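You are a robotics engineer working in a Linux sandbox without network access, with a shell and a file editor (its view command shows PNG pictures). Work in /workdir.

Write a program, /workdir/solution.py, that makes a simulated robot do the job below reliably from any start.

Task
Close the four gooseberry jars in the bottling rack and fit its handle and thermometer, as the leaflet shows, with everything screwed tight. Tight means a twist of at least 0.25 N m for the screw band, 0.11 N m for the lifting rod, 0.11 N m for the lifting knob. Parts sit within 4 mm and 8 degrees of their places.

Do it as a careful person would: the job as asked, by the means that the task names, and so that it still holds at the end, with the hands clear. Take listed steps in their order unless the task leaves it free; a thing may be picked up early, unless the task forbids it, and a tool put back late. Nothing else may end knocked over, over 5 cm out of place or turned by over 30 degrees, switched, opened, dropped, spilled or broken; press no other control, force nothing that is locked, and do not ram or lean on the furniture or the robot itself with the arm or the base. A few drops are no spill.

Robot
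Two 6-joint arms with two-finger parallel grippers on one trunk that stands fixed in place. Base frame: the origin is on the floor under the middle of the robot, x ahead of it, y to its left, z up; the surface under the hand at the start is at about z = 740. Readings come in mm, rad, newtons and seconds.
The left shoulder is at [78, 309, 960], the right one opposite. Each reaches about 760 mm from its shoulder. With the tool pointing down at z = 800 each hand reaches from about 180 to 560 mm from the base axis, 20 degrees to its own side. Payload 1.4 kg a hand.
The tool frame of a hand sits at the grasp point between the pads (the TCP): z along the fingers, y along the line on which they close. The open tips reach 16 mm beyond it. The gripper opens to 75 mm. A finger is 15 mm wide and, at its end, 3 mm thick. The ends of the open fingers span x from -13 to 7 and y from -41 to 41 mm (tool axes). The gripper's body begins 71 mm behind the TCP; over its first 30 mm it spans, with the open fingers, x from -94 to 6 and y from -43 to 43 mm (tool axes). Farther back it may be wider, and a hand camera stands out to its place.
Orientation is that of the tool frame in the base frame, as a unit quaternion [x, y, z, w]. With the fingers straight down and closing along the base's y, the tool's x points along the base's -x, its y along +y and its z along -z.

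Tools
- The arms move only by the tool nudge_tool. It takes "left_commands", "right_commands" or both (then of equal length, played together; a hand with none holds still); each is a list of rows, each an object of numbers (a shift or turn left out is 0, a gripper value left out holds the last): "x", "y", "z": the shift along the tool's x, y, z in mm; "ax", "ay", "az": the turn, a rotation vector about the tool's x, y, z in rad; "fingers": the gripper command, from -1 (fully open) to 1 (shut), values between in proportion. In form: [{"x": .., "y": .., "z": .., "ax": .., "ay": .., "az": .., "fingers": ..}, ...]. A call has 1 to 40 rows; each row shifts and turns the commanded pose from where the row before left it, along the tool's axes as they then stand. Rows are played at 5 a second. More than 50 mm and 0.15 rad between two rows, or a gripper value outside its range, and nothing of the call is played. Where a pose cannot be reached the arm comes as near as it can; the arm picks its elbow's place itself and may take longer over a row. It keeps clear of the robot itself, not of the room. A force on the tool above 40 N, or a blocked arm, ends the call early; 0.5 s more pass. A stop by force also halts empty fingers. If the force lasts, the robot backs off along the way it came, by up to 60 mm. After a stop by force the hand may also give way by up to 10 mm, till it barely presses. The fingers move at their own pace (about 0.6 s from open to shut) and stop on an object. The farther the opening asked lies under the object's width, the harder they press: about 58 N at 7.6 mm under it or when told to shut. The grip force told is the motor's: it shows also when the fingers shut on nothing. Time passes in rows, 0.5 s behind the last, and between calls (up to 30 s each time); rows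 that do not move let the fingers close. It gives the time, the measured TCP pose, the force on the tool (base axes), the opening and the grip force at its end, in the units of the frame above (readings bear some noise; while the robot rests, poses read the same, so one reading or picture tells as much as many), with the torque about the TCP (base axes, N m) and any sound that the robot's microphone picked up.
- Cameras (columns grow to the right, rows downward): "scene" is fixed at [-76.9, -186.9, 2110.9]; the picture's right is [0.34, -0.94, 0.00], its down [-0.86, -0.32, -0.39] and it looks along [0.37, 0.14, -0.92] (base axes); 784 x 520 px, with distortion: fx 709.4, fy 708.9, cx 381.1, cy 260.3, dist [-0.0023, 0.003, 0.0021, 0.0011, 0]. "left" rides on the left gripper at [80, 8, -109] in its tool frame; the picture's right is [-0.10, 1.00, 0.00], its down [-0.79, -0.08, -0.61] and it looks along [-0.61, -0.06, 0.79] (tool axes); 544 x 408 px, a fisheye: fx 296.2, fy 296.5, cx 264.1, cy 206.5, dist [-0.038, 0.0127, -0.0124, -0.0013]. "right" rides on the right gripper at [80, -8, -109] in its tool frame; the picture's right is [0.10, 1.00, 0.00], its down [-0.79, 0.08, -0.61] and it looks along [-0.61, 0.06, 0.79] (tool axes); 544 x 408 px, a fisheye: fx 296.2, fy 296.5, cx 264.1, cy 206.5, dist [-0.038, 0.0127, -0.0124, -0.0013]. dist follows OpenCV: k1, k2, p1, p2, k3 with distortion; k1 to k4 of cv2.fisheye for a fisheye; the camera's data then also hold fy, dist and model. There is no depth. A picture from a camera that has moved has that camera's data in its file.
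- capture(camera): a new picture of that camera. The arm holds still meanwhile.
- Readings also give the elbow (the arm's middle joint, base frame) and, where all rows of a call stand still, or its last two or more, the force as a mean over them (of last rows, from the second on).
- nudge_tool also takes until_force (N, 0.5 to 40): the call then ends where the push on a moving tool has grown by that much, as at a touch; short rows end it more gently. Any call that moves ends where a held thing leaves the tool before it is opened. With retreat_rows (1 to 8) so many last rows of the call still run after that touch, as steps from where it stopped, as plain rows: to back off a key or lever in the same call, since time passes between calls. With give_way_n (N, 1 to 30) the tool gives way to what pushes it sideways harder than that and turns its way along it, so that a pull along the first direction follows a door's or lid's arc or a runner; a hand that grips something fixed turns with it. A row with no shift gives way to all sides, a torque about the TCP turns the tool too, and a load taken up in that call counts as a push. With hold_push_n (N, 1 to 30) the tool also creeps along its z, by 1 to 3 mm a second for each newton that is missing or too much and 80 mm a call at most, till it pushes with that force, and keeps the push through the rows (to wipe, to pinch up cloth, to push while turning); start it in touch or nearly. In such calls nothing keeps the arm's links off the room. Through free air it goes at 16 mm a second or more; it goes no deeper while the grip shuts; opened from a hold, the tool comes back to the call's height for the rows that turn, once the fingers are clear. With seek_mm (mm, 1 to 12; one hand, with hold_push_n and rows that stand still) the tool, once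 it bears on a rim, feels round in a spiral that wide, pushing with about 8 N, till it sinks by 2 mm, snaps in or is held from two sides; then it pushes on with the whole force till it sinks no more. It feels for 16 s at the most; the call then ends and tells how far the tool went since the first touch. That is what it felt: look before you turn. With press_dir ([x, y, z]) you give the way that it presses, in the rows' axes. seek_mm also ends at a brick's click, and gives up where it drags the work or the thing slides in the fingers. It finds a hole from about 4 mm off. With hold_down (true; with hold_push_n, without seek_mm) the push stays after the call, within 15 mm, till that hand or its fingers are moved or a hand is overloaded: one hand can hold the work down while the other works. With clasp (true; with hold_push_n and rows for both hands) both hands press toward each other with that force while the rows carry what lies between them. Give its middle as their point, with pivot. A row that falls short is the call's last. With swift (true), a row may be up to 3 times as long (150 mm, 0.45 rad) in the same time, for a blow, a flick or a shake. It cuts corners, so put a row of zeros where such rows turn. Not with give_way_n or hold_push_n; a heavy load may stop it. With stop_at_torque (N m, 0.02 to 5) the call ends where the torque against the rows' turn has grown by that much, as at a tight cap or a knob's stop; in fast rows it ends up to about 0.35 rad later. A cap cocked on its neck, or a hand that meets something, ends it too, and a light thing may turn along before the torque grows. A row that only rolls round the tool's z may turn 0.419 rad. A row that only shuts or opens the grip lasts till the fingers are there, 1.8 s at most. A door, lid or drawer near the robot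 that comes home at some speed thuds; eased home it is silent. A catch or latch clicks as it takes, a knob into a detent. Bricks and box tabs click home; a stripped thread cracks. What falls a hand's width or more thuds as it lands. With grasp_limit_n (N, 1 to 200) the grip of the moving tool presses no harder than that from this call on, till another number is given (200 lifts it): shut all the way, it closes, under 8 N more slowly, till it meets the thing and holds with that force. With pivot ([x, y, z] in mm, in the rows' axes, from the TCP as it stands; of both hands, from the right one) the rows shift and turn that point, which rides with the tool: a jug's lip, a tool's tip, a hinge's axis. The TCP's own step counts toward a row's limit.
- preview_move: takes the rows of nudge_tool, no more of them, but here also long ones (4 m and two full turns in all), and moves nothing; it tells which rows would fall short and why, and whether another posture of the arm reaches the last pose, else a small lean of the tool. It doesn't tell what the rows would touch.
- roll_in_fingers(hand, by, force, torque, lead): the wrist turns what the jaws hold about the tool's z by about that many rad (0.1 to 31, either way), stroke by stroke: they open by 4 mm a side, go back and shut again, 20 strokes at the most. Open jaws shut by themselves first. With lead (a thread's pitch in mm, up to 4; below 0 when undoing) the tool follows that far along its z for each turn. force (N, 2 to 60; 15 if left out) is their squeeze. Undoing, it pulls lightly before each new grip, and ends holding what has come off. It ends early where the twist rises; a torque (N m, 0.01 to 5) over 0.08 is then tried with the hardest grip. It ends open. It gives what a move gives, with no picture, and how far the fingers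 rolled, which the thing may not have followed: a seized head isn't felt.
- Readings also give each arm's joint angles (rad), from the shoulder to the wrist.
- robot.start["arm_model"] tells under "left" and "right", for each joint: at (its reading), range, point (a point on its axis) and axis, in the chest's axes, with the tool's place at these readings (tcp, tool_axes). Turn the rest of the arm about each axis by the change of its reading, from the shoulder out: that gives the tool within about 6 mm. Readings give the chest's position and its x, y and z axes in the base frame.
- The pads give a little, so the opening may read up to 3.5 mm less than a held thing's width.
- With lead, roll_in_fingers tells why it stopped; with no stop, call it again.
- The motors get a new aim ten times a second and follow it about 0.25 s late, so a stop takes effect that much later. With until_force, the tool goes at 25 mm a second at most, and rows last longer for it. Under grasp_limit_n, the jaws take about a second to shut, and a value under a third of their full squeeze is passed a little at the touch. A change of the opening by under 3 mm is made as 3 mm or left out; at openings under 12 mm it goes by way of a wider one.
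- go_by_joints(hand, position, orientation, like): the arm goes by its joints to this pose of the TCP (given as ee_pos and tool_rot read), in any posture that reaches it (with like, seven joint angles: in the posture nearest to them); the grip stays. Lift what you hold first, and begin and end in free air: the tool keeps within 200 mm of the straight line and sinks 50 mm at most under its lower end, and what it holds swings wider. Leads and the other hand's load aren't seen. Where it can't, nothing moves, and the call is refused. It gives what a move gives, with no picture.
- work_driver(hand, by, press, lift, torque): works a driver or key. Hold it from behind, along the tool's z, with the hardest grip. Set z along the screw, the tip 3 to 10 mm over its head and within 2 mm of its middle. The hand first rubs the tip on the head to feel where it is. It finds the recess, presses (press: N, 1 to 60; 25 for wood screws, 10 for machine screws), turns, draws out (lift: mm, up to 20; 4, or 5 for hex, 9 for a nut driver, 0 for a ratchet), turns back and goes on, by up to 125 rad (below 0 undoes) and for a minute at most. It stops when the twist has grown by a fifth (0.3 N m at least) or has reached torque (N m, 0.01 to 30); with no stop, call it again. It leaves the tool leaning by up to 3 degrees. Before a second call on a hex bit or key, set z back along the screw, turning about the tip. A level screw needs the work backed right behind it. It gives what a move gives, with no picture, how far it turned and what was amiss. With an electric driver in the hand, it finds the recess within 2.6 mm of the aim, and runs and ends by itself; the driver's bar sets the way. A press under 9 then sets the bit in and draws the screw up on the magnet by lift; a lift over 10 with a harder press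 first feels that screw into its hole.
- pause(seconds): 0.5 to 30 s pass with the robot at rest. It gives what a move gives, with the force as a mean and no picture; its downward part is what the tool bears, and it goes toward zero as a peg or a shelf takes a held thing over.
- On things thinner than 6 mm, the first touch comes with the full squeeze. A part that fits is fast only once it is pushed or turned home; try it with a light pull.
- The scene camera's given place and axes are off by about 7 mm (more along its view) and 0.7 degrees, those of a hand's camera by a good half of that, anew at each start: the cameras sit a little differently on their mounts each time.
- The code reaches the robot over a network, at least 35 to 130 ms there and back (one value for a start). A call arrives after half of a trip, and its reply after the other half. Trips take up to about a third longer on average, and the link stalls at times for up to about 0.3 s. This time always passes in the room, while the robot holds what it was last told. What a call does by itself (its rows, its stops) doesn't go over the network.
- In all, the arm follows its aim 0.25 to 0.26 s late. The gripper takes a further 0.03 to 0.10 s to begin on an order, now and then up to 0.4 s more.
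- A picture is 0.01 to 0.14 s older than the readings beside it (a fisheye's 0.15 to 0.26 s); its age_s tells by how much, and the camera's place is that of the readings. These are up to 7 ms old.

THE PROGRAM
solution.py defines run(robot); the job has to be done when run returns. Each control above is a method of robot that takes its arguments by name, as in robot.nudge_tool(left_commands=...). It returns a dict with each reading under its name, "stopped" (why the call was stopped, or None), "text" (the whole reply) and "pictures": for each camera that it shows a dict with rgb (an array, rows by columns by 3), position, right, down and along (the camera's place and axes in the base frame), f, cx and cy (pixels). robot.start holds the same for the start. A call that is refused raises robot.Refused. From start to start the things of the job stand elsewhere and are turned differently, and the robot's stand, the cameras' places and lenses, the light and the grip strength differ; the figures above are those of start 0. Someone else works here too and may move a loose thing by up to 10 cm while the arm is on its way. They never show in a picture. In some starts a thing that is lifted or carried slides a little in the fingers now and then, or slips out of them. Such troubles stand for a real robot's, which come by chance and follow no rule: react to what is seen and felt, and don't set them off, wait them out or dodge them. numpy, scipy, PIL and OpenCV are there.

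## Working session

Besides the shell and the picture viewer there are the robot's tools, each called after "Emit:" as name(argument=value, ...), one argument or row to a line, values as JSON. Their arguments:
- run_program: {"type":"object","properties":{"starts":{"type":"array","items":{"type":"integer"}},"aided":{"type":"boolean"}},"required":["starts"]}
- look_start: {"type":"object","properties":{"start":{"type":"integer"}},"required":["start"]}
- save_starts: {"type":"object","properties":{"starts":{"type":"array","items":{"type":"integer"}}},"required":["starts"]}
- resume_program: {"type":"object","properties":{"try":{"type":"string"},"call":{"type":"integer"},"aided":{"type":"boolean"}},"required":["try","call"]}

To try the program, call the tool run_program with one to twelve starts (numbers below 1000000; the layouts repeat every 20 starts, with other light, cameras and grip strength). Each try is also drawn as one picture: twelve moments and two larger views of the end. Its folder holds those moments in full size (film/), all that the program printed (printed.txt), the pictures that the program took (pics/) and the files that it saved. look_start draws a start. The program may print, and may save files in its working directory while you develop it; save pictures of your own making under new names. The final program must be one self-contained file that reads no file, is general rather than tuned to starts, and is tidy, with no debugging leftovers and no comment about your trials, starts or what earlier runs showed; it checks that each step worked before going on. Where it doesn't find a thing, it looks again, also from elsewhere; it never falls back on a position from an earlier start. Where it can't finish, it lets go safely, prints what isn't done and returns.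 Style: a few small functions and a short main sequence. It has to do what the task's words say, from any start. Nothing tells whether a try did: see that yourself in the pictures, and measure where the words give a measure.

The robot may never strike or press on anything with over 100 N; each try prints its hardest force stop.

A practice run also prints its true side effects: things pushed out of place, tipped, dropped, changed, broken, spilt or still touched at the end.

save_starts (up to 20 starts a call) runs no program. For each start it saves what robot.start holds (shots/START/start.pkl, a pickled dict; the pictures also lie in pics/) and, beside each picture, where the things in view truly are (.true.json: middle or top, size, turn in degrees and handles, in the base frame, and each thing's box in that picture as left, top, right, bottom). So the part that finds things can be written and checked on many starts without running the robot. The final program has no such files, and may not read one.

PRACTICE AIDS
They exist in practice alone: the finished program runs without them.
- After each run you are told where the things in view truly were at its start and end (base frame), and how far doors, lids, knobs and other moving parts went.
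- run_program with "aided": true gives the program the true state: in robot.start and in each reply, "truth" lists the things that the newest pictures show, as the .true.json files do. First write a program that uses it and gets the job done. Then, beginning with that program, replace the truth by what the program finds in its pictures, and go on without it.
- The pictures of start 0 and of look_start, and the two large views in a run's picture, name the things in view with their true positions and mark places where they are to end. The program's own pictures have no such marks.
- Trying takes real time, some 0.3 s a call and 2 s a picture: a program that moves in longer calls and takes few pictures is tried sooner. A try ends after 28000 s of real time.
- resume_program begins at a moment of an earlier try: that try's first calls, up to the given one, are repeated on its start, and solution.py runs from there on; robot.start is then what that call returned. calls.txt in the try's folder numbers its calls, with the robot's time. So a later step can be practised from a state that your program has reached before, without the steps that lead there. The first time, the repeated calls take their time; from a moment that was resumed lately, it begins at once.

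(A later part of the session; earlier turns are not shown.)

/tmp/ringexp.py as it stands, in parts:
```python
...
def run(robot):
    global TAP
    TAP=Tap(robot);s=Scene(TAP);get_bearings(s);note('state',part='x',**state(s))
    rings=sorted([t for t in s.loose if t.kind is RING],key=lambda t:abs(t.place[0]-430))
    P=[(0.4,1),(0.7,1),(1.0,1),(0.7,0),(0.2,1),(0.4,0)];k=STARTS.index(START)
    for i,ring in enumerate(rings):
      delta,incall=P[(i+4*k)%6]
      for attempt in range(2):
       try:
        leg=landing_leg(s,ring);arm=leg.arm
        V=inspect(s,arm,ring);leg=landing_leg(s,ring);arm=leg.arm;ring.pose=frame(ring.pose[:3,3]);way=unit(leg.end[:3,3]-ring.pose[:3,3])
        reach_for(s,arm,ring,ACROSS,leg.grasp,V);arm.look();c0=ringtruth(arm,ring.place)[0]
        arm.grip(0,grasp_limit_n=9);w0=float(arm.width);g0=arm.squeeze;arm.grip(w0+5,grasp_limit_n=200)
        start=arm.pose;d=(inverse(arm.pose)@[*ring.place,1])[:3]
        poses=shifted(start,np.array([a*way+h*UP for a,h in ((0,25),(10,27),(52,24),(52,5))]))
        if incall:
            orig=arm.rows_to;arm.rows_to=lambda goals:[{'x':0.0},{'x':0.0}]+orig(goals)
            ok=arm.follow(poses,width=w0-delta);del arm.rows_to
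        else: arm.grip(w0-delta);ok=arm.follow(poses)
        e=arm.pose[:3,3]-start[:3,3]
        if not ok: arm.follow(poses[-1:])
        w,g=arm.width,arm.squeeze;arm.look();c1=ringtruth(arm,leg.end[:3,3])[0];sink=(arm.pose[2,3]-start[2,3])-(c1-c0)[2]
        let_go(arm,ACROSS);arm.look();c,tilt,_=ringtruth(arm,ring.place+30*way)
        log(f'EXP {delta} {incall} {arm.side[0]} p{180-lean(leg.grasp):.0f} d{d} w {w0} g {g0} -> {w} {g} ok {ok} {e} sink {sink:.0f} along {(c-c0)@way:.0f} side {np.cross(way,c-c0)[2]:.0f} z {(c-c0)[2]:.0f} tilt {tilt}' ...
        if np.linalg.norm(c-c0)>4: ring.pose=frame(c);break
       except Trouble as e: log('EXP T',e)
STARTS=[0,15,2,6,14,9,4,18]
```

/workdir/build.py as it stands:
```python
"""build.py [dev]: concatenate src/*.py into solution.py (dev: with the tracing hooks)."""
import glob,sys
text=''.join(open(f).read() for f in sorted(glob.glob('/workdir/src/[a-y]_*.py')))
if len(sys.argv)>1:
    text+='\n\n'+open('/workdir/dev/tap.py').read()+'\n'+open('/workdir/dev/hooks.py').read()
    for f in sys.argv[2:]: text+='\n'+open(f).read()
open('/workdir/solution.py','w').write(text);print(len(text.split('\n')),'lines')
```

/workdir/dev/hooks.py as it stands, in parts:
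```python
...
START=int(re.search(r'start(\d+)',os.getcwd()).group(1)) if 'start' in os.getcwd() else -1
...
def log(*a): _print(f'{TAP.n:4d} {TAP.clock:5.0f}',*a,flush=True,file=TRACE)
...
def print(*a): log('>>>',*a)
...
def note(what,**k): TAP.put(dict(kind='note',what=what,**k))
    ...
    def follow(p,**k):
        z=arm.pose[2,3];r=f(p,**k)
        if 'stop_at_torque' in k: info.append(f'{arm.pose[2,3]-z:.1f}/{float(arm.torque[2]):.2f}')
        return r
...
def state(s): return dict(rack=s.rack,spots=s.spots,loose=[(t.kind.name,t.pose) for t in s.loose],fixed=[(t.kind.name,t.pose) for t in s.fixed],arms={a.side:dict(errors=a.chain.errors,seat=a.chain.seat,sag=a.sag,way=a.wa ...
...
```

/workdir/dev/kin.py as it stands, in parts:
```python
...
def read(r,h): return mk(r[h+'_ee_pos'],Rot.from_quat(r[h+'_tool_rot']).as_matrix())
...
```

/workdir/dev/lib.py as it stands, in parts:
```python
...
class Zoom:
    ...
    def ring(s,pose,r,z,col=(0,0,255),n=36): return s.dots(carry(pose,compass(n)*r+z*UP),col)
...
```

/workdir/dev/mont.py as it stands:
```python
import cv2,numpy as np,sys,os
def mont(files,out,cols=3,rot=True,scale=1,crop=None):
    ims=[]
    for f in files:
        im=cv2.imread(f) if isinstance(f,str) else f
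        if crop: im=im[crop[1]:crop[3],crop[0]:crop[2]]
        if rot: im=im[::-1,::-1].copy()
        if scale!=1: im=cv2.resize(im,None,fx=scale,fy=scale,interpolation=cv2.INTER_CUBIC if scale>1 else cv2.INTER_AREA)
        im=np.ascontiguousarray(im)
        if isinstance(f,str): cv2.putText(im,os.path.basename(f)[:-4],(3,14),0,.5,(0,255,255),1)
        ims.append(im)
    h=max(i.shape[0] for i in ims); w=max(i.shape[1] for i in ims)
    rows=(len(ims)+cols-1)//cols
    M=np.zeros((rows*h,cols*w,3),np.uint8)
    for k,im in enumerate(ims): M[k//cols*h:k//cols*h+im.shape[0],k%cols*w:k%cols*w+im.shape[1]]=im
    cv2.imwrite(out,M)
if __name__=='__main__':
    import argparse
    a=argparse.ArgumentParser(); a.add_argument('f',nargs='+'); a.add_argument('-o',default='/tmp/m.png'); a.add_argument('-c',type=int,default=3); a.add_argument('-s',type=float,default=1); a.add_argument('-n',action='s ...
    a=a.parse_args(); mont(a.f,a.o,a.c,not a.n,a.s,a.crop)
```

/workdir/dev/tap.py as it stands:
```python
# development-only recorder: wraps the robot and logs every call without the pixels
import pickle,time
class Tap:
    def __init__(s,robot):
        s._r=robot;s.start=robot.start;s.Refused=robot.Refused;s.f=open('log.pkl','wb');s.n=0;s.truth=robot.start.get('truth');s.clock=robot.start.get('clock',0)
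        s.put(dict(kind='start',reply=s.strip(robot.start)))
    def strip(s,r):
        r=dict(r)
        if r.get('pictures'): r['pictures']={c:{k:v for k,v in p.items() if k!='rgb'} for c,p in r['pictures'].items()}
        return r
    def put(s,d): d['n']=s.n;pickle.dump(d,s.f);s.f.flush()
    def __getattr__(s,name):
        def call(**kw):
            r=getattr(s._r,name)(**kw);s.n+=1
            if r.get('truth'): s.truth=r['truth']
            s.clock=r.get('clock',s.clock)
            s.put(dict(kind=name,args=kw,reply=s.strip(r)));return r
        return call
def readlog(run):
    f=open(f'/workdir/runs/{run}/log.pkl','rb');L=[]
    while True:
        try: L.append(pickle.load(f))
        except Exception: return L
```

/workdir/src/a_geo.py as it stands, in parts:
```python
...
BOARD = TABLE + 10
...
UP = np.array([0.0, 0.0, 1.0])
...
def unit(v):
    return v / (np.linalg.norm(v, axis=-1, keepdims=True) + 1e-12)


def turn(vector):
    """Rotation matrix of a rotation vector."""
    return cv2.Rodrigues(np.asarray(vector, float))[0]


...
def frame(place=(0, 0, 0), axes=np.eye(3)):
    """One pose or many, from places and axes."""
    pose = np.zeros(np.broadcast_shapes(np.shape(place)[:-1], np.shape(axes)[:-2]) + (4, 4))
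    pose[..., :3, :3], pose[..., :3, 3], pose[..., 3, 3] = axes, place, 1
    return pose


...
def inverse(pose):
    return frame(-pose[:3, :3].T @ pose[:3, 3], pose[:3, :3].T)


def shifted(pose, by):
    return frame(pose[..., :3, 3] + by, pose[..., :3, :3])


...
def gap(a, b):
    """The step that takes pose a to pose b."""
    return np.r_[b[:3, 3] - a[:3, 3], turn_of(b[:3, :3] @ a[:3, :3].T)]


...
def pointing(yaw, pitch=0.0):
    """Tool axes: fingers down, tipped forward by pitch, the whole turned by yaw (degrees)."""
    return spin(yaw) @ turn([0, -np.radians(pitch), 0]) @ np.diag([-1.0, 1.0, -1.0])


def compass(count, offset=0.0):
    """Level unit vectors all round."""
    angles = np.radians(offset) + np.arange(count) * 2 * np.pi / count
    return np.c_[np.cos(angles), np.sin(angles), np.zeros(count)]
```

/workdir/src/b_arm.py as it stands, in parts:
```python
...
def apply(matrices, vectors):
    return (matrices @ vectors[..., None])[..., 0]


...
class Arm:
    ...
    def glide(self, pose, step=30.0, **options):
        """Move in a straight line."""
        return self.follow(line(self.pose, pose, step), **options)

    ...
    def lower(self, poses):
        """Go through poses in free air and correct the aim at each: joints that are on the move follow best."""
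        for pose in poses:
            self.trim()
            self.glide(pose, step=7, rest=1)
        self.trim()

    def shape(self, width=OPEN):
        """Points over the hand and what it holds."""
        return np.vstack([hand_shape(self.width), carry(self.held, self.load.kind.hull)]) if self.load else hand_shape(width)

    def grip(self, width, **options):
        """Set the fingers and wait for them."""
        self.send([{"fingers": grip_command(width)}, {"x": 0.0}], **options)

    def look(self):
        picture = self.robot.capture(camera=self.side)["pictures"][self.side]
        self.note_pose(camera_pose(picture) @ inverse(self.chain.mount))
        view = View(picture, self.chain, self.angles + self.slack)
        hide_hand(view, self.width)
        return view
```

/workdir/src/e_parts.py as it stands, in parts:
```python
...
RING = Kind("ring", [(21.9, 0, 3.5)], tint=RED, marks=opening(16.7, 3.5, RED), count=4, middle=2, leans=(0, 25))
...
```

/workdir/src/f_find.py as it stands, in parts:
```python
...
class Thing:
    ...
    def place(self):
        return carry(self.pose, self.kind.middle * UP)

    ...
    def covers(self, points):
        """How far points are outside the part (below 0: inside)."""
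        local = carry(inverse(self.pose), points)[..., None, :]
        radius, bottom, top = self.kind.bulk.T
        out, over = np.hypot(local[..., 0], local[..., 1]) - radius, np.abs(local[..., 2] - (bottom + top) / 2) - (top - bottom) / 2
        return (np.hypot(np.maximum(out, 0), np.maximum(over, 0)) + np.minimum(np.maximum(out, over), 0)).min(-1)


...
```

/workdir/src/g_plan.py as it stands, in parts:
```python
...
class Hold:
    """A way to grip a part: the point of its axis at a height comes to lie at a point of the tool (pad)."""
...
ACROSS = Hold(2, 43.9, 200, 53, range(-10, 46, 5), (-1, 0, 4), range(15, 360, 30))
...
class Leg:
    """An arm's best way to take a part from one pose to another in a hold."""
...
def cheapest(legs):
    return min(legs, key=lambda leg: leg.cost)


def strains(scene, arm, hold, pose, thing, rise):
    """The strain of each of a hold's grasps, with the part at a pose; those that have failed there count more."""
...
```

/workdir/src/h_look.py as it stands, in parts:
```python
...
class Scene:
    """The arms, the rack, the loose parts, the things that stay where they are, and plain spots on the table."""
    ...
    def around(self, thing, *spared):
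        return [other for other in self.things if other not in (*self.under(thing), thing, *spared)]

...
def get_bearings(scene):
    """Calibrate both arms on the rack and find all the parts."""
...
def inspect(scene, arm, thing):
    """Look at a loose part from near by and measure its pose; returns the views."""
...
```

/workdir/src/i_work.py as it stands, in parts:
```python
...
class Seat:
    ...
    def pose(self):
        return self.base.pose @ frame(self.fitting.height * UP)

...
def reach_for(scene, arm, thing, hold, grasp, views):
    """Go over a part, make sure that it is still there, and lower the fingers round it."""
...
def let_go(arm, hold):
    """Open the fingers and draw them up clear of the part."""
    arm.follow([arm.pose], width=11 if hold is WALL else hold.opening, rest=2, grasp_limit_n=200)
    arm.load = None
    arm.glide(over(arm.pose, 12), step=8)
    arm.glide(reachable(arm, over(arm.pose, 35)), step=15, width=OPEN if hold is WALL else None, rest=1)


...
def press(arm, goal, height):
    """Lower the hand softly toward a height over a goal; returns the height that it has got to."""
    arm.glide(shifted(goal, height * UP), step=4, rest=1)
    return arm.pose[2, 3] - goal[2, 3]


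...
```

```bash
cd /workdir; for f in runs/051_start*/trace.txt; do grep -E "EXP" $f | cut -c17-170 | sed "s|^|$(echo $f | cut -c15-16) |"; done | tr -s ' ' | sort -k2,3
```

```text
0/ .0 1 l p10 d[-2.9 -2.2 2.4] w 41.1 g 6.3 -> 40.1 0.0 ok False [-7.4 23.6 20. ] sink 3 along 0 side 1 z 0 tilt 0
0/ .0 1 l p15 d[-0.4 -2.4 4.7] w 43.0 g 11.0 -> 42.0 0.0 ok False [-16.7 51.9 2.6] sink 15 along 55 side -1 z -12 tilt 0
2/ .0 1 r p20 d[0.5 0.4 4.3] w 42.8 g 9.8 -> 41.6 0.2 ok False [14.1 16.7 27.3] sink 4 along 53 side -1 z -12 tilt 0
4/ .0 1 l p10 d[-1.3 -0.1 3.1] w 42.9 g 12.8 -> 41.0 0.2 ok False [-6.1 22. 24.2] sink 8 along 54 side 0 z -12 tilt 0
6/ .0 1 l p5 d[-0.4 -0.9 4.9] w 42.6 g 8.4 -> 41.2 4.1 ok False [ 7. 7.8 23.8] sink 4 along 52 side 2 z -12 tilt 0
9/ .0 1 l p20 d[0. 1.2 4.4] w 42.7 g 8.5 -> 40.8 0.0 ok False [16.2 16.5 25.7] sink 6 along 20 side -1 z -2 tilt 30
14 .2 1 r p15 d[-1.4 -1.3 4.4] w 42.5 g 9.5 -> 42.1 53.6 ok False [-0.1 -0.1 0.7] sink 0 along 29 side -6 z 0 tilt 0
15 .2 1 l p0 d[-0.7 -0.7 4.1] w 42.8 g 12.0 -> 42.7 0.1 ok False [ 8.6 -9.3 20.1] sink 5 along 1 side 0 z 0 tilt 0
15 .2 1 l p0 d[-1.1 1. 2.4] w 42.7 g 12.0 -> 42.8 0.9 ok True [ 37. -37.5 4.6] sink 1 along 54 side -3 z -12 tilt 0
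18 .2 1 l p0 d[-1.7 -0.2 2.5] w 42.5 g 11.8 -> 42.2 0.1 ok False [ 0.2 -11.7 20.9] sink 9 along -24 side 6 z -2 tilt 153
2/ .2 1 l p35 d[-2.1 0.3 3.6] w 42.6 g 12.8 -> 42.9 1.4 ok True [ 10.8 -49.1 3. ] sink 2 along 50 side -3 z -14 tilt 23
9/ .2 1 l p5 d[-1.6 -0.2 4.4] w 42.7 g 7.6 -> 43.0 1.2 ok True [33.9 37.5 4.3] sink 5 along 50 side 4 z -12 tilt 0
14 .4 0 l p0 d[ 0.6 -7.1 6.5] w 38.2 g 11.7 -> 37.4 53.9 ok True [ 7.4 32.3 0.1] sink -1 along 30 side 1 z -2 tilt 33
15 .4 0 l p0 d[-0.8 0.7 3. ] w 42.8 g 12.8 -> 42.5 0.0 ok True [ 34.6 -37.1 3.9] sink 4 along -1 side -4 z 0 tilt 0
15 .4 0 l p0 d[-1.7 1.3 2.5] w 42.7 g 9.9 -> 42.7 0.1 ok True [ 35.7 -36.5 2.8] sink 1 along -1 side -2 z 2 tilt 8
18 .4 0 l p5 d[-0.7 -0.4 3.6] w 42.5 g 9.3 -> 41.8 1.2 ok False [ 7.4 -21. 27.8] sink 3 along 50 side 1 z -13 tilt 24
2/ .4 0 l p35 d[-1.1 1.2 4.1] w 42.8 g 9.2 -> 42.2 0.1 ok True [-31.2 33.3 9.9] sink 12 along 13 side 4 z 0 tilt 33
9/ .4 0 l p10 d[-1. 0.4 3.6] w 42.7 g 12.6 -> 42.2 0.0 ok True [-35.1 36.8 6.2] sink 5 along 1 side 2 z 0 tilt 0
9/ .4 0 l p5 d[-1.9 -0.5 3.1] w 42.7 g 7.9 -> 42.2 0.0 ok True [-12.2 53. 4.3] sink 5 along 7 side 5 z -1 tilt 32
0/ .4 1 r p20 d[-0.5 1.7 3.8] w 42.7 g 9.5 -> 42.1 54.7 ok False [-0.7 -1.2 2.8] sink 2 along 30 side -4 z 0 tilt 0
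15 .4 1 l p10 d[-1.1 -0.5 2.7] w 42.8 g 12.0 -> 41.9 0.2 ok False [-15. 15.9 23.9] sink 8 along 55 side 0 z -12 tilt 0
18 .4 1 l p0 d[-1.2 -0.2 3.1] w 42.5 g 11.7 -> 41.8 0.8 ok False [ 7.8 -9.1 28.6] sink 11 along 55 side 3 z -12 tilt 0
4/ .4 1 l p10 d[-3. 0.3 3. ] w 42.6 g 8.3 -> 42.2 57.8 ok False [-1. 0.2 4.5] sink 3 along 24 side -1 z 2 tilt 13
6/ .4 1 l p25 d[0.9 0.2 5.8] w 42.6 g 8.1 -> 40.9 1.1 ok False [-0.6 0.3 3.1] sink 8 along 50 side -4 z -12 tilt 0
0/ .7 0 r p5 d[-0.8 0.6 3.4] w 42.8 g 5.9 -> 41.7 0.1 ok False [15.1 16.1 26.5] sink 7 along 26 side 5 z -2 tilt 27
0/ .7 0 r p5 d[-1.2 0.7 3.4] w 42.9 g 10.9 -> 41.9 0.0 ok False [15.2 13.1 26.5] sink 5 along 0 side -1 z 0 tilt 0
2/ .7 0 r p5 d[-1.2 1.1 4.2] w 42.6 g 11.9 -> 41.8 1.0 ok False [15.5 16.9 24.3] sink 8 along 53 side -2 z -12 tilt 0
4/ .7 0 l p5 d[-3.9 3.7 9. ] w 50.1 g 8.6 -> 49.4 0.0 ok True [-17.8 50.9 1.9] sink 2 along 0 side -0 z 0 tilt 34
6/ .7 0 l p5 d[-0.6 0.2 3.5] w 42.6 g 10.0 -> 42.0 2.0 ok False [-8.4 9.7 21.9] sink 11 along 52 side -1 z -12 tilt 0
9/ .7 0 l p5 d[-1.8 -0.6 4.5] w 42.7 g 10.8 -> 41.8 0.9 ok False [ 7.4 -20.7 26. ] sink 10 along 52 side 1 z -14 tilt 22
0/ .7 1 r p15 d[-0.8 -0.3 3.8] w 42.9 g 11.5 -> 42.0 0.9 ok False [ 5.1 21.8 27.3] sink 10 along 49 side 1 z -5 tilt 19
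15 .7 1 l p20 d[ 0.2 -1.3 3.7] w 42.8 g 12.0 -> 41.9 0.1 ok False [-29. 31.2 22.5] sink 15 along 40 side 1 z -12 tilt 0
18 .7 1 l p15 d[-0.9 0.7 4.7] w 42.5 g 10.5 -> 41.5 0.0 ok False [-14.4 15.2 23.1] sink 10 along 37 side 3 z -6 tilt 17
4/ .7 1 l p0 d[-1.6 -0.7 5. ] w 42.6 g 12.0 -> 41.7 0.0 ok False [ 1.2 -10.1 26.4] sink 7 along 7 side 1 z -1 tilt 32
4/ .7 1 l p25 d[ 1.3 -0.1 8. ] w 45.8 g 6.1 -> 44.6 0.0 ok True [-33.2 35. 3.6] sink 3 along -1 side 1 z 0 tilt 0
6/ .7 1 l p5 d[-1.2 -0.9 4.9] w 42.6 g 12.3 -> 41.7 0.8 ok False [ 5.7 -20.9 23.1] sink 5 along 51 side 2 z -14 tilt 22
0/ the ring is no longer under the hand
14 the ring is not where it was
14 the ring is not where it was
14 the ring is not where it was
14 the ring is not where it was
4/ the ring is no longer under the hand
```

```bash
cd /workdir; cat > /tmp/a.py <<'E'
from lib import *
for run in ['051_start14','051_start0','051_start4','050_start38']:
    L=[d for d in readlog(run) if d['kind']=='nudge_tool']
    for i,d in enumerate(L):
        side='left' if 'left_commands' in d['args'] else 'right';r=d['reply']
        if r[side+'_grasp_force']>50 and 41<r[side+'_gripper_width']<44 and L[i-1]['reply'][side+'_grasp_force']<50:
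            for e in L[i-2:i+2]:
                q=e['reply'];rows=e['args'].get(side+'_commands',[])
                print(run,e['n'],q['clock'],[(round((1-x['fingers'])*37.5,2) if 'fingers' in x else '.') for x in rows],{k:v for k,v in e['args'].items() if 'comm' not in k},q[side+'_gripper_width'],q[side+'_grasp_force'],q[side+'_ee_pos'],q[side+'_contact_force'],q['stopped'])
            print('   ',[l for l in r['text'].split('\n') if not l.startswith(('left','right','chest','clock'))])
E
dev/py /tmp/a.py | cut -c1-330
```

```text
051_start14 79 195.1 [0.0, '.'] {'grasp_limit_n': 9} 42.5 9.5 [460.8, 1.1, 774.2] [-1.5, -0.7, 1.2] None
051_start14 80 196.3 [47.5, '.'] {'grasp_limit_n': 200} 47.6 0.0 [461.1, 1.2, 774.4] [-0.5, -0.8, 0.1] None
051_start14 81 198.2 [42.3, '.', '.', '.', '.', '.'] {} 42.1 53.6 [461.1, 1.0, 775.1] [-0.1, -0.1, -0.5] stopped in row 3 (right hand): the held thing left the tool; the commanded pose is now the measured one
051_start14 82 199.3 ['.', '.'] {} 42.1 53.6 [485.8, 21.6, 775.3] [-7.2, -7.7, 1.0] None
    ['stopped in row 3 (right hand): the held thing left the tool; the commanded pose is now the measured one']
051_start0 78 187.6 [0.0, '.'] {'grasp_limit_n': 9} 42.7 9.5 [439.2, 81.8, 767.4] [-1.1, -0.8, -0.5] None
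051_start0 79 188.8 [47.7, '.'] {'grasp_limit_n': 200} 47.7 0.1 [441.7, 82.0, 767.4] [1.7, 0.8, 1.4] None
051_start0 80 190.6 [42.3, '.', '.', '.', '.', '.'] {} 42.1 54.0 [439.1, 82.5, 770.3] [0.2, 0.7, -0.7] stopped in row 3 (right hand): the held thing left the tool; the commanded pose is now the measured one
051_start0 81 191.8 ['.', '.'] {} 42.1 54.7 [429.2, 52.3, 769.3] [3.6, 8.7, -4.2] None
    ['stopped in row 3 (right hand): the held thing left the tool; the commanded pose is now the measured one']
051_start4 80 193.7 [47.6, '.'] {'grasp_limit_n': 200} 47.7 0.1 [433.2, 225.4, 776.7] [0.1, -0.3, 0.5] None
051_start4 81 195.6 [42.2, '.', '.', '.', '.', '.'] {} 42.2 0.1 [432.6, 225.3, 781.3] [-0.4, 0.2, -1.0] stopped in row 3 (left hand): the held thing left the tool; the commanded pose is now the measured one
051_start4 82 197.2 ['.', '.'] {} 42.2 57.8 [409.1, 253.1, 783.6] [2.1, -2.7, -0.7] None
051_start4 84 198.6 [53.0, '.', '.'] {'grasp_limit_n': 200} 53.2 0.1 [405.7, 251.8, 781.3] [-0.6, -0.4, 0.0] None
    []
050_start38 127 248.8 ['.', '.'] {} 53.3 0.1 [328.2, 130.5, 774.3] [1.4, 0.0, 0.5] None
050_start38 128 249.8 ['.', '.'] {} 53.3 0.0 [328.6, 131.3, 769.1] [-0.5, -0.6, 1.6] None
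050_start38 130 252.2 [42.0, '.'] {'grasp_limit_n': 200} 42.1 55.2 [329.9, 130.5, 769.0] [-0.4, 0.2, 1.2] stopped in row 2 (left hand): the held thing left the tool; the commanded pose is now the measured one
050_start38 131 253.8 ['.', 30.0] {} 37.3 48.6 [327.4, 133.3, 778.9] [1.1, 0.0, -5.3] None
    ['stopped in row 2 (left hand): the held thing left the tool; the commanded pose is now the measured one']
```

```bash
cd /workdir; python - <<'E'
s=open('/tmp/ringexp.py').read()
a=s.index("        arm.grip(0,grasp_limit_n=9)");b=s.index("        w,g=arm.width,arm.squeeze;arm.look()")
s=s[:a]+"""        arm.grip(0,grasp_limit_n=200);w0=float(arm.width);g0=arm.squeeze
        if not 41.3<w0<44.5: let_go(arm,ACROSS);log('EXP bad grip',w0);continue
        start=arm.pose;d=(inverse(arm.pose)@[*ring.place,1])[:3]
        poses=shifted(start,np.array([a*way+h*UP for a,h in PATH[incall]]))
        ok=arm.follow(poses,width=w0+delta)
        e=arm.pose[:3,3]-start[:3,3]
"""+s[b:]
s=s.replace("P=[(0.4,1),(0.7,1),(1.0,1),(0.7,0),(0.2,1),(0.4,0)]","P=[(-0.7,0),(-0.3,0),(0.1,0),(-0.7,1),(-0.3,1),(0.1,1)]").replace("STARTS=[0,15,2,6,14,9,4,18]","STARTS=[0,15,2,14,9,4];PATH=[((0,0),(0,0),(0,25),(10,27),(52,24),(52,5)),((0,0),(0,0),(0,24),(22,26),(52,8))]")
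open('/tmp/ringexp.py','w').write(s)
E
python build.py dev /tmp/ringexp.py
```

```text
1968 lines
```

Emit:
run_program(
  starts=[0,15,2,14,9,4],
  aided=true,
)

```text
start 0: the program ran to its end; ended at 330 s after 180 calls; force stops 0; side effects: none; picture: runs/052_start0/film.png
truly, at the start (base frame, mm): bottling rack middle [437.0, -76.0, 765.0], turned -94.0 degrees; gooseberry jar middle [324.0, -470.0, 776.0], turned 68.0 degrees; rubber ring middle [285.0, 85.0, 764.0], turned -90.0 degrees; glass lid middle [255.0, 27.0, 752.0], turned 80.0 degrees; gooseberry jar middle [611.0, -277.0, 776.0], turned 149.0 degrees; rubber ring middle [360.0, 85.0, 764.0], turned -90.0 degrees; glass lid middle [360.0, 160.0, 761.0], turned -90.0 degrees; gooseberry jar middle [527.0, -476.0, 776.0], turned 65.0 degrees; rubber ring middle [435.0, 85.0, 764.0], turned -90.0 degrees; glass lid middle [435.0, 160.0, 761.0], turned -90.0 degrees; gooseberry jar middle [249.0, -190.0, 776.0], turned -98.0 degrees; rubber ring middle [510.0, 85.0, 764.0], turned -90.0 degrees; glass lid middle [380.0, 293.0, 752.0], turned -110.0 degrees; bottling thermometer middle [510.0, 235.0, 821.0], turned -90.0 degrees; screw band middle [257.0, -346.0, 760.0], turned -45.0 degrees; screw band middle [360.0, -383.0, 760.0], turned -90.0 degrees
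truly, at the end (base frame, mm): bottling rack middle [393.0, -102.0, 765.0], turned -94.0 degrees; gooseberry jar middle [324.0, -470.0, 776.0], turned 68.0 degrees; rubber ring middle [318.0, 122.0, 752.0], turned -91.0 degrees; glass lid middle [254.0, 27.0, 752.0], turned 81.0 degrees; gooseberry jar middle [611.0, -277.0, 776.0], turned 149.0 degrees; rubber ring middle [356.0, 84.0, 764.0], turned -89.0 degrees; glass lid middle [357.0, 160.0, 761.0], turned -91.0 degrees; gooseberry jar middle [527.0, -476.0, 776.0], turned 65.0 degrees; rubber ring middle [420.0, 37.0, 751.0], turned -90.0 degrees; glass lid middle [432.0, 159.0, 761.0], turned -91.0 degrees; gooseberry jar middle [249.0, -190.0, 776.0], turned -98.0 degrees; rubber ring middle [506.0, 84.0, 764.0], turned -89.0 degrees; glass lid middle [379.0, 292.0, 752.0], turned -112.0 degrees; bottling thermometer middle [507.0, 232.0, 821.0], turned -92.0 degrees; screw band middle [257.0, -346.0, 760.0], turned -45.0 degrees; screw band middle [360.0, -383.0, 760.0], turned -90.0 degrees

start 15: the program ran to its end; ended at 299 s after 177 calls; force stops 0; side effects: none; picture: runs/052_start15/film.png
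truly, at the start (base frame, mm): bottling rack middle [519.0, 62.0, 765.0], turned -101.0 degrees; gooseberry jar middle [451.0, -124.0, 786.0], turned -41.0 degrees; rubber ring middle [384.0, 254.0, 764.0], turned -87.0 degrees; glass lid middle [394.0, 378.0, 761.0], turned -4.0 degrees; gooseberry jar middle [558.0, -155.0, 786.0], turned 107.0 degrees; rubber ring middle [459.0, 258.0, 764.0], turned -87.0 degrees; glass lid middle [455.0, 333.0, 761.0], turned -87.0 degrees; gooseberry jar middle [646.0, -73.0, 783.0], turned 177.0 degrees; rubber ring middle [534.0, 262.0, 764.0], turned -87.0 degrees; glass lid middle [530.0, 337.0, 761.0], turned -87.0 degrees; gooseberry jar middle [549.0, -314.0, 776.0], turned 133.0 degrees; rubber ring middle [609.0, 265.0, 764.0], turned -87.0 degrees; glass lid middle [662.0, 363.0, 752.0], turned -76.0 degrees; bottling thermometer middle [602.0, 415.0, 821.0], turned -87.0 degrees; screw band middle [360.0, -308.0, 756.0], turned 165.0 degrees; screw band middle [463.0, -239.0, 760.0], turned -86.0 degrees
truly, at the end (base frame, mm): bottling rack middle [519.0, 62.0, 765.0], turned -101.0 degrees; gooseberry jar middle [451.0, -124.0, 786.0], turned -41.0 degrees; rubber ring middle [391.0, 277.0, 761.0], turned -88.0 degrees; glass lid middle [394.0, 375.0, 761.0], turned -4.0 degrees; gooseberry jar middle [558.0, -155.0, 786.0], turned 107.0 degrees; rubber ring middle [458.0, 255.0, 764.0], turned -88.0 degrees; glass lid middle [455.0, 330.0, 761.0], turned -87.0 degrees; gooseberry jar middle [646.0, -73.0, 783.0], turned 177.0 degrees; rubber ring middle [497.0, 297.0, 752.0], turned -88.0 degrees; glass lid middle [531.0, 334.0, 761.0], turned -89.0 degrees; gooseberry jar middle [549.0, -314.0, 776.0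], turned 133.0 degrees; rubber ring middle [645.0, 288.0, 752.0], turned -101.0 degrees; glass lid middle [662.0, 361.0, 752.0], turned -72.0 degrees; bottling thermometer middle [601.0, 412.0, 821.0], turned -88.0 degrees; screw band middle [360.0, -308.0, 756.0], turned 165.0 degrees; screw band middle [463.0, -239.0, 760.0], turned -86.0 degrees

start 2: the program ran to its end; ended at 307 s after 154 calls; force stops 0; side effects: none; picture: runs/052_start2/film.png
truly, at the start (base frame, mm): bottling rack middle [492.0, -180.0, 765.0], turned -99.0 degrees; gooseberry jar middle [388.0, -350.0, 786.0], turned -111.0 degrees; rubber ring middle [385.0, -15.0, 764.0], turned -90.0 degrees; glass lid middle [512.0, 145.0, 761.0], turned 94.0 degrees; gooseberry jar middle [370.0, -576.0, 776.0], turned -171.0 degrees; rubber ring middle [460.0, -15.0, 764.0], turned -90.0 degrees; glass lid middle [460.0, 60.0, 761.0], turned -90.0 degrees; gooseberry jar middle [594.0, -266.0, 766.0], turned -89.0 degrees; rubber ring middle [535.0, -15.0, 764.0], turned -90.0 degrees; glass lid middle [535.0, 60.0, 761.0], turned -90.0 degrees; gooseberry jar middle [569.0, -549.0, 776.0], turned 118.0 degrees; rubber ring middle [610.0, -15.0, 764.0], turned -90.0 degrees; glass lid middle [532.0, 222.0, 751.0], turned 162.0 degrees; bottling thermometer middle [610.0, 135.0, 821.0], turned -90.0 degrees; screw band middle [385.0, -480.0, 760.0], turned -87.0 degrees; screw band middle [465.0, -476.0, 760.0], turned -87.0 degrees
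truly, at the end (base frame, mm): bottling rack middle [492.0, -180.0, 765.0], turned -99.0 degrees; gooseberry jar middle [388.0, -350.0, 786.0], turned -111.0 degrees; rubber ring middle [395.0, 39.0, 752.0], turned -91.0 degrees; glass lid middle [509.0, 147.0, 761.0], turned 94.0 degrees; gooseberry jar middle [370.0, -576.0, 776.0], turned -171.0 degrees; rubber ring middle [490.0, -44.0, 752.0], turned -90.0 degrees; glass lid middle [457.0, 63.0, 761.0], turned -91.0 degrees; gooseberry jar middle [594.0, -266.0, 766.0], turned -89.0 degrees; rubber ring middle [533.0, -4.0, 763.0], turned -110.0 degrees; glass lid middle [531.0, 63.0, 761.0], turned -91.0 degrees; gooseberry jar middle [569.0, -549.0, 776.0], turned 118.0 degrees; rubber ring middle [597.0, 39.0, 752.0], turned -90.0 degrees; glass lid middle [532.0, 222.0, 751.0], turned 162.0 degrees; bottling thermometer middle [607.0, 136.0, 821.0], turned -90.0 degrees; screw band middle [385.0, -480.0, 760.0], turned -87.0 degrees; screw band middle [465.0, -476.0, 760.0], turned -87.0 degrees

start 14: the program ran to its end; ended at 290 s after 164 calls; force stops 0; side effects: none; picture: runs/052_start14/film.png
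truly, at the start (base frame, mm): bottling rack middle [536.0, -171.0, 765.0], turned -87.0 degrees; gooseberry jar middle [419.0, -378.0, 786.0], turned -46.0 degrees; rubber ring middle [385.0, -15.0, 764.0], turned -90.0 degrees; glass lid middle [390.0, 192.0, 755.0], turned 163.0 degrees; gooseberry jar middle [370.0, -186.0, 776.0], turned -176.0 degrees; rubber ring middle [460.0, -15.0, 764.0], turned -90.0 degrees; glass lid middle [460.0, 60.0, 761.0], turned -90.0 degrees; gooseberry jar middle [552.0, -407.0, 786.0], turned 178.0 degrees; rubber ring middle [535.0, -15.0, 764.0], turned -90.0 degrees; glass lid middle [535.0, 60.0, 761.0], turned -90.0 degrees; gooseberry jar middle [636.0, -351.0, 786.0], turned -45.0 degrees; rubber ring middle [610.0, -15.0, 764.0], turned -90.0 degrees; glass lid middle [513.0, 213.0, 751.0], turned 94.0 degrees; bottling thermometer middle [610.0, 135.0, 821.0], turned -90.0 degrees; screw band middle [376.0, -544.0, 757.0], turned -152.0 degrees; screw band middle [460.0, -483.0, 760.0], turned -90.0 degrees
truly, at the end (base frame, mm): bottling rack middle [536.0, -171.0, 765.0], turned -87.0 degrees; gooseberry jar middle [419.0, -378.0, 786.0], turned -46.0 degrees; rubber ring middle [382.0, -14.0, 764.0], turned -86.0 degrees; glass lid middle [390.0, 195.0, 755.0], turned 163.0 degrees; gooseberry jar middle [370.0, -186.0, 776.0], turned -176.0 degrees; rubber ring middle [490.0, 22.0, 752.0], turned -90.0 degrees; glass lid middle [394.0, 86.0, 761.0], turned -92.0 degrees; gooseberry jar middle [552.0, -407.0, 786.0], turned 178.0 degrees; rubber ring middle [519.0, -65.0, 751.0], turned -90.0 degrees; glass lid middle [533.0, 60.0, 761.0], turned -91.0 degrees; gooseberry jar middle [636.0, -351.0,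 786.0], turned -45.0 degrees; rubber ring middle [572.0, -50.0, 752.0], turned -93.0 degrees; glass lid middle [513.0, 213.0, 751.0], turned 94.0 degrees; bottling thermometer middle [609.0, 134.0, 821.0], turned -91.0 degrees; screw band middle [376.0, -544.0, 757.0], turned -152.0 degrees; screw band middle [460.0, -483.0, 760.0], turned -90.0 degrees

start 9: the program ran to its end; ended at 295 s after 164 calls; force stops 0; side effects: none; picture: runs/052_start9/film.png
truly, at the start (base frame, mm): bottling rack middle [440.0, 59.0, 765.0], turned -103.0 degrees; gooseberry jar middle [494.0, -106.0, 786.0], turned 134.0 degrees; rubber ring middle [335.0, 235.0, 764.0], turned -90.0 degrees; glass lid middle [313.0, 443.0, 755.0], turned -100.0 degrees; gooseberry jar middle [605.0, -59.0, 776.0], turned -102.0 degrees; rubber ring middle [410.0, 235.0, 764.0], turned -90.0 degrees; glass lid middle [410.0, 310.0, 761.0], turned -90.0 degrees; gooseberry jar middle [624.0, -149.0, 782.0], turned -136.0 degrees; rubber ring middle [485.0, 235.0, 764.0], turned -90.0 degrees; glass lid middle [485.0, 310.0, 761.0], turned -90.0 degrees; gooseberry jar middle [499.0, -314.0, 780.0], turned 121.0 degrees; rubber ring middle [560.0, 235.0, 764.0], turned -90.0 degrees; glass lid middle [544.0, 481.0, 751.0], turned 104.0 degrees; bottling thermometer middle [560.0, 385.0, 821.0], turned -90.0 degrees; screw band middle [315.0, -247.0, 760.0], turned 148.0 degrees; screw band middle [410.0, -233.0, 760.0], turned -90.0 degrees
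truly, at the end (base frame, mm): bottling rack middle [440.0, 59.0, 765.0], turned -103.0 degrees; gooseberry jar middle [494.0, -106.0, 786.0], turned 134.0 degrees; rubber ring middle [334.0, 247.0, 763.0], turned -81.0 degrees; glass lid middle [312.0, 447.0, 755.0], turned -107.0 degrees; gooseberry jar middle [605.0, -59.0, 776.0], turned -102.0 degrees; rubber ring middle [399.0, 238.0, 765.0], turned -107.0 degrees; glass lid middle [359.0, 373.0, 761.0], turned -91.0 degrees; gooseberry jar middle [624.0, -149.0, 782.0], turned -136.0 degrees; rubber ring middle [479.0, 244.0, 763.0], turned -44.0 degrees; glass lid middle [482.0, 312.0, 761.0], turned -91.0 degrees; gooseberry jar middle [499.0, -314.0, 780.0], turned 121.0 degrees; rubber ring middle [555.0, 235.0, 764.0], turned -88.0 degrees; glass lid middle [544.0, 481.0, 751.0], turned 104.0 degrees; bottling thermometer middle [558.0, 384.0, 821.0], turned -91.0 degrees; screw band middle [315.0, -247.0, 760.0], turned 148.0 degrees; screw band middle [410.0, -233.0, 760.0], turned -90.0 degrees

start 4: the program ran to its end; ended at 294 s after 160 calls; force stops 0; side effects: none; picture: runs/052_start4/film.png
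truly, at the start (base frame, mm): bottling rack middle [410.0, 50.0, 765.0], turned -90.0 degrees; gooseberry jar middle [439.0, -321.0, 776.0], turned -50.0 degrees; rubber ring middle [285.0, 235.0, 764.0], turned -90.0 degrees; glass lid middle [255.0, 94.0, 751.0], turned 39.0 degrees; gooseberry jar middle [616.0, -123.0, 776.0], turned -180.0 degrees; rubber ring middle [360.0, 235.0, 764.0], turned -90.0 degrees; glass lid middle [360.0, 310.0, 761.0], turned -90.0 degrees; gooseberry jar middle [316.0, -339.0, 776.0], turned -113.0 degrees; rubber ring middle [435.0, 235.0, 764.0], turned -90.0 degrees; glass lid middle [435.0, 310.0, 761.0], turned -90.0 degrees; gooseberry jar middle [552.0, 40.0, 776.0], turned -106.0 degrees; rubber ring middle [510.0, 235.0, 764.0], turned -90.0 degrees; glass lid middle [546.0, 456.0, 751.0], turned 119.0 degrees; bottling thermometer middle [510.0, 385.0, 821.0], turned -90.0 degrees; screw band middle [263.0, -27.0, 750.0], turned -57.0 degrees; screw band middle [355.0, -251.0, 760.0], turned -83.0 degrees
truly, at the end (base frame, mm): bottling rack middle [410.0, 50.0, 765.0], turned -90.0 degrees; gooseberry jar middle [439.0, -321.0, 776.0], turned -50.0 degrees; rubber ring middle [283.0, 236.0, 764.0], turned -91.0 degrees; glass lid middle [255.0, 94.0, 751.0], turned 39.0 degrees; gooseberry jar middle [616.0, -123.0, 776.0], turned -180.0 degrees; rubber ring middle [392.0, 205.0, 752.0], turned -89.0 degrees; glass lid middle [359.0, 310.0, 761.0], turned -90.0 degrees; gooseberry jar middle [316.0, -339.0, 776.0], turned -113.0 degrees; rubber ring middle [427.0, 241.0, 763.0], turned -107.0 degrees; glass lid middle [434.0, 310.0, 761.0], turned -90.0 degrees; gooseberry jar middle [552.0, 40.0, 776.0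], turned -106.0 degrees; rubber ring middle [206.0, 522.0, 742.0], turned 160.0 degrees; glass lid middle [546.0, 456.0, 751.0], turned 119.0 degrees; bottling thermometer middle [509.0, 385.0, 821.0], turned -90.0 degrees; screw band middle [263.0, -27.0, 750.0], turned -57.0 degrees; screw band middle [355.0, -251.0, 760.0], turned -83.0 degrees
```

```bash
cd /workdir; for f in runs/052_start*/trace.txt; do grep -E "EXP" $f | cut -c16-170 | sed "s|^|$(echo $f | cut -c15-16) |"; done | tr -s ' ' | sort -k2,3
```

```text
0/ -0.3 0 l p0 d[-0.2 0.7 3.8] w 42.4 g 58.4 -> 42.4 0.1 ok True [37. 36.8 3.9] sink 4 along 1 side 2 z 0 tilt 0
0/ -0.3 0 r p20 d[-0.6 -0.5 4.5] w 42.1 g 57.7 -> 41.2 0.1 ok True [37.5 36.1 6.9] sink 7 along -2 side -1 z 0 tilt 0
14 -0.3 0 r p5 d[-0.8 -0.2 5.1] w 42.1 g 56.9 -> 41.3 0.0 ok True [35.5 36.8 2. ] sink 2 along 1 side 1 z 0 tilt 0
14 -0.3 0 r p5 d[-1.5 -0.1 4. ] w 42.5 g 57.0 -> 42.1 0.1 ok True [36. 35.7 4.9] sink 4 along -1 side 1 z 0 tilt 0
15 -0.3 0 l p20 d[-0.6 -0.5 5.2] w 42.5 g 59.9 -> 42.1 0.0 ok True [-35.2 38.2 6. ] sink 6 along -0 side 1 z 0 tilt 0
15 -0.3 0 l p20 d[-1.6 -1. 4.4] w 42.1 g 60.6 -> 41.4 0.1 ok True [-36. 38.3 4.2] sink 17 along -8 side -43 z -12 tilt 180
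9/ -0.3 0 l p5 d[-0.6 0.2 3.5] w 42.2 g 52.1 -> 42.2 0.0 ok True [-15. 50.8 5.3] sink 5 along -2 side 1 z 0 tilt 0
9/ -0.3 0 l p5 d[-1.5 -0.1 3.1] w 42.7 g 52.0 -> 42.0 0.1 ok True [-13.8 50.4 5.3] sink 5 along -1 side 1 z 0 tilt 0
15 -0.3 1 l p0 d[-1.5 -0. 3.1] w 42.1 g 59.7 -> 41.6 0.0 ok True [ 38.1 -36.9 9.3] sink 9 along 5 side -1 z 0 tilt 0
2/ -0.3 1 l p20 d[-1. 0.1 5.4] w 42.0 g 59.9 -> 41.2 0.1 ok True [-33.9 36.3 13.7] sink 15 along 9 side -6 z -1 tilt 33
4/ -0.3 1 l p10 d[-1.5 0.7 4.7] w 42.0 g 60.1 -> 41.6 0.1 ok True [-10.3 47.9 9. ] sink 10 along 27 side 78 z -1 tilt 32
9/ -0.3 1 l p20 d[-0.8 -0.5 5. ] w 42.2 g 51.9 -> 41.5 0.0 ok True [38. 35.1 8.1] sink 5 along -2 side 8 z 1 tilt 16
0/ -0.7 0 r p20 d[0.2 0. 3.4] w 42.0 g 57.7 -> 41.1 0.0 ok True [-12.5 -49.6 4.1] sink 9 along 49 side 1 z -14 tilt 23
14 -0.7 0 r p15 d[-0.9 -1.2 4.4] w 42.1 g 57.0 -> 41.0 0.3 ok True [33.7 34.9 0.1] sink 10 along 49 side 4 z -12 tilt 0
15 -0.7 0 l p5 d[-1.5 -0.4 2.8] w 42.5 g 59.7 -> 41.6 0.6 ok True [-37.8 36.2 2.5] sink 9 along 54 side 0 z -12 tilt 0
9/ -0.7 0 l p5 d[-1.8 -1.5 4.3] w 42.2 g 51.6 -> 40.8 0.1 ok True [13.3 51.1 4.7] sink 5 along 10 side -2 z -1 tilt 32
0/ -0.7 1 r p10 d[-0.6 0.3 3.6] w 42.0 g 57.3 -> 41.2 1.1 ok True [35.3 35.6 7.4] sink 3 along 51 side 0 z -12 tilt 0
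14 -0.7 1 r p35 d[-1.5 -1. 4. ] w 42.1 g 56.7 -> 41.0 0.7 ok True [-39. -37.5 5.9] sink 19 along 49 side -0 z -12 tilt 0
2/ -0.7 1 r p5 d[-2. -1.7 4.4] w 42.0 g 59.9 -> 41.2 1.8 ok True [14. 50.2 6.4] sink 5 along 52 side -1 z -12 tilt 0
4/ -0.7 1 l p0 d[-2.3 -0.6 3.3] w 42.0 g 59.7 -> 40.6 0.2 ok True [ 39.1 -35.6 8.8] sink 21 along 46 side 2 z -12 tilt 0
0/ 0.1 0 l p15 d[-1.2 -2. 3.1] w 42.4 g 58.2 -> 42.5 0.1 ok True [-16.2 52.9 0.8] sink 1 along 0 side 1 z 0 tilt 0
0/ 0.1 0 l p15 d[-1.4 -0.7 3.9] w 42.0 g 57.4 -> 42.6 0.0 ok True [-11.5 51.7 3.5] sink 3 along 0 side 1 z 0 tilt 0
14 0.1 0 r p20 d[-1.3 -0.6 4.8] w 42.1 g 56.3 -> 42.5 1.8 ok True [-14.5 -51.3 5.5] sink 5 along 52 side -2 z -13 tilt 4
2/ 0.1 0 l p20 d[-1.1 -0.1 3.8] w 42.0 g 60.1 -> 42.0 0.0 ok True [ 32.2 -32.3 -0.2] sink 12 along 47 side 1 z -12 tilt 0
4/ 0.1 0 l p15 d[-1.4 -0.5 3.5] w 42.1 g 60.3 -> 42.1 0.1 ok True [-36.9 36.7 5.3] sink 6 along 9 side -1 z -1 tilt 33
15 0.1 1 l p0 d[-0.5 0.9 3.7] w 42.1 g 60.2 -> 42.1 0.1 ok True [13.1 49.2 8.4] sink 11 along 26 side -0 z -2 tilt 27
15 0.1 1 l p0 d[-1.2 0. 3.6] w 42.1 g 59.4 -> 42.7 0.0 ok True [13.3 49.3 8. ] sink 8 along 2 side 1 z 0 tilt 0
2/ 0.1 1 l p35 d[-0.8 0.3 3.5] w 42.0 g 59.8 -> 42.2 1.3 ok True [-9.4 50.1 10.4] sink 8 along 52 side -5 z -12 tilt 0
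4/ 0.1 1 l p5 d[-0.7 0.3 4. ] w 42.0 g 59.6 -> 42.0 0.1 ok True [33.9 36.6 8.3] sink 8 along 1 side 2 z 0 tilt 0
4/ 0.1 1 l p5 d[-0.8 0.7 4.9] w 42.2 g 60.0 -> 42.2 0.1 ok True [38.6 36.3 6. ] sink 6 along -1 side -1 z 0 tilt 0
9/ 0.1 1 l p5 d[-2.1 1.8 6.1] w 42.7 g 51.9 -> 43.0 0.1 ok True [ 13.4 -48.1 4.7] sink 4 along 3 side -3 z 0 tilt 32
2/ T the ring is no longer under the hand
```

```bash
cd /workdir
cat > /tmp/ringexp.py <<'E'
def ringtruth(arm,home):
    t=min([t for t in TAP.truth if 'ring' in t['name']] or [dict(centre=[0,0,0],tilt=0,size=0)],key=lambda t:np.hypot(*(np.array(t['centre'][:2])-home[:2])))
    return np.array(t['centre']),t['tilt'],t.get('size')
def scoop_hold(rolls,w,h,r):
    hold=Hold(0.5,6,10,w)
    axes=np.array([[pointing(yaw)@turn([np.radians(roll),0,0]) for yaw in hold.yaws] for roll in rolls])
    tips=np.stack([np.ones(axes.shape[:2]),-np.sign(axes[...,2,1])*w/2,np.full(axes.shape[:2],15.5)],-1)
    hold.grasps=frame(-r*unit(axes[...,2]*[1,1,0])-h*UP-apply(axes,tips),axes);return hold
def run(robot):
    global TAP
    TAP=Tap(robot);s=Scene(TAP);get_bearings(s);note('state',part='x',**state(s))
    rings=sorted([t for t in s.loose if t.kind is RING],key=lambda t:abs(t.place[0]-430))
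    P=[(45,16,5,19.5,8),(45,16,5,18.5,9),(35,19,5,19,7),(52,15,5,19,10)];k=STARTS.index(START)
    for i,ring in enumerate(rings):
      roll,w,h,r,rise=P[(i+k)%4];hold=scoop_hold((-roll,roll),w,h,r)
      def plan(): return cheapest(Leg(arm,hold,None,c,0*c) for arm in s.arms for c in [strains(s,arm,hold,frame(ring.pose[:3,3]),ring,25)])
      for attempt in range(2):
       try:
        leg=plan();V=inspect(s,leg.arm,ring);leg=plan();arm=leg.arm;ring.pose=frame(ring.pose[:3,3])
        if leg.cost==np.inf: log('EXP no plan',roll);break
        reach_for(s,arm,ring,hold,leg.grasp,V);arm.look();c0=ringtruth(arm,ring.place)[0]
        goal=ring.pose@leg.grasp;way=unit(goal[:3,2]*[1,1,0]);m=gap(goal,arm.pose)[:3]
        arm.glide(shifted(goal,rise*UP+2*way),step=4,rest=1);arm.look();c1,t1,_=ringtruth(arm,ring.place);m1=gap(goal,arm.pose)[:3]
        arm.grip(0,grasp_limit_n=10);w0=float(arm.width);arm.look();c2,t2,_=ringtruth(arm,ring.place)
        arm.glide(shifted(arm.pose,15*UP),step=8,rest=1);arm.look();c3,t3,_=ringtruth(arm,ring.place);w1=float(arm.width)
        log(f'EXP {roll} {w} {h} {r} {rise} {arm.side[0]} cost {leg.cost:.1f} way {np.degrees(np.arctan2(way[1],way[0])):.0f} at {m@way:.1f} {m[2]:.1f} -> {m1@way:.1f} {m1[2]:.1f} tilt {t1} | w {w0} {(c2-c0)@way:.0f} t {t2} | w {w1} z {(c3-c0)[2]} t {t3}')
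        if w1<2.5: let_go(arm,hold);continue
        ends=[e for e in compass(4,45)*53+ring.pose[:3,3]*[1,1,0]+BOARD*UP if e[1]>ring.place[1]]
        end=max(ends,key=lambda e:min(o.covers(e+6*UP) for o in s.around(ring))-e[0]/100)
        G=shifted(goal,end-ring.pose[:3,3]+(h+1)*UP)
        arm.glide(shifted(G,30*UP),step=15,rest=1);arm.lower(shifted(G,np.outer([14,5],UP)));z=press(arm,G,0)
        let_go(arm,hold);arm.look();c,tilt,_=ringtruth(arm,end);log(f'EXP    put {z:.1f}',c-c0-(end-ring.pose[:3,3]),tilt);ring.pose=frame(end);break
       except Trouble as e: log('EXP T',e)
STARTS=[0,15,2]
E
python build.py dev /tmp/ringexp.py
```

```text
1975 lines
```

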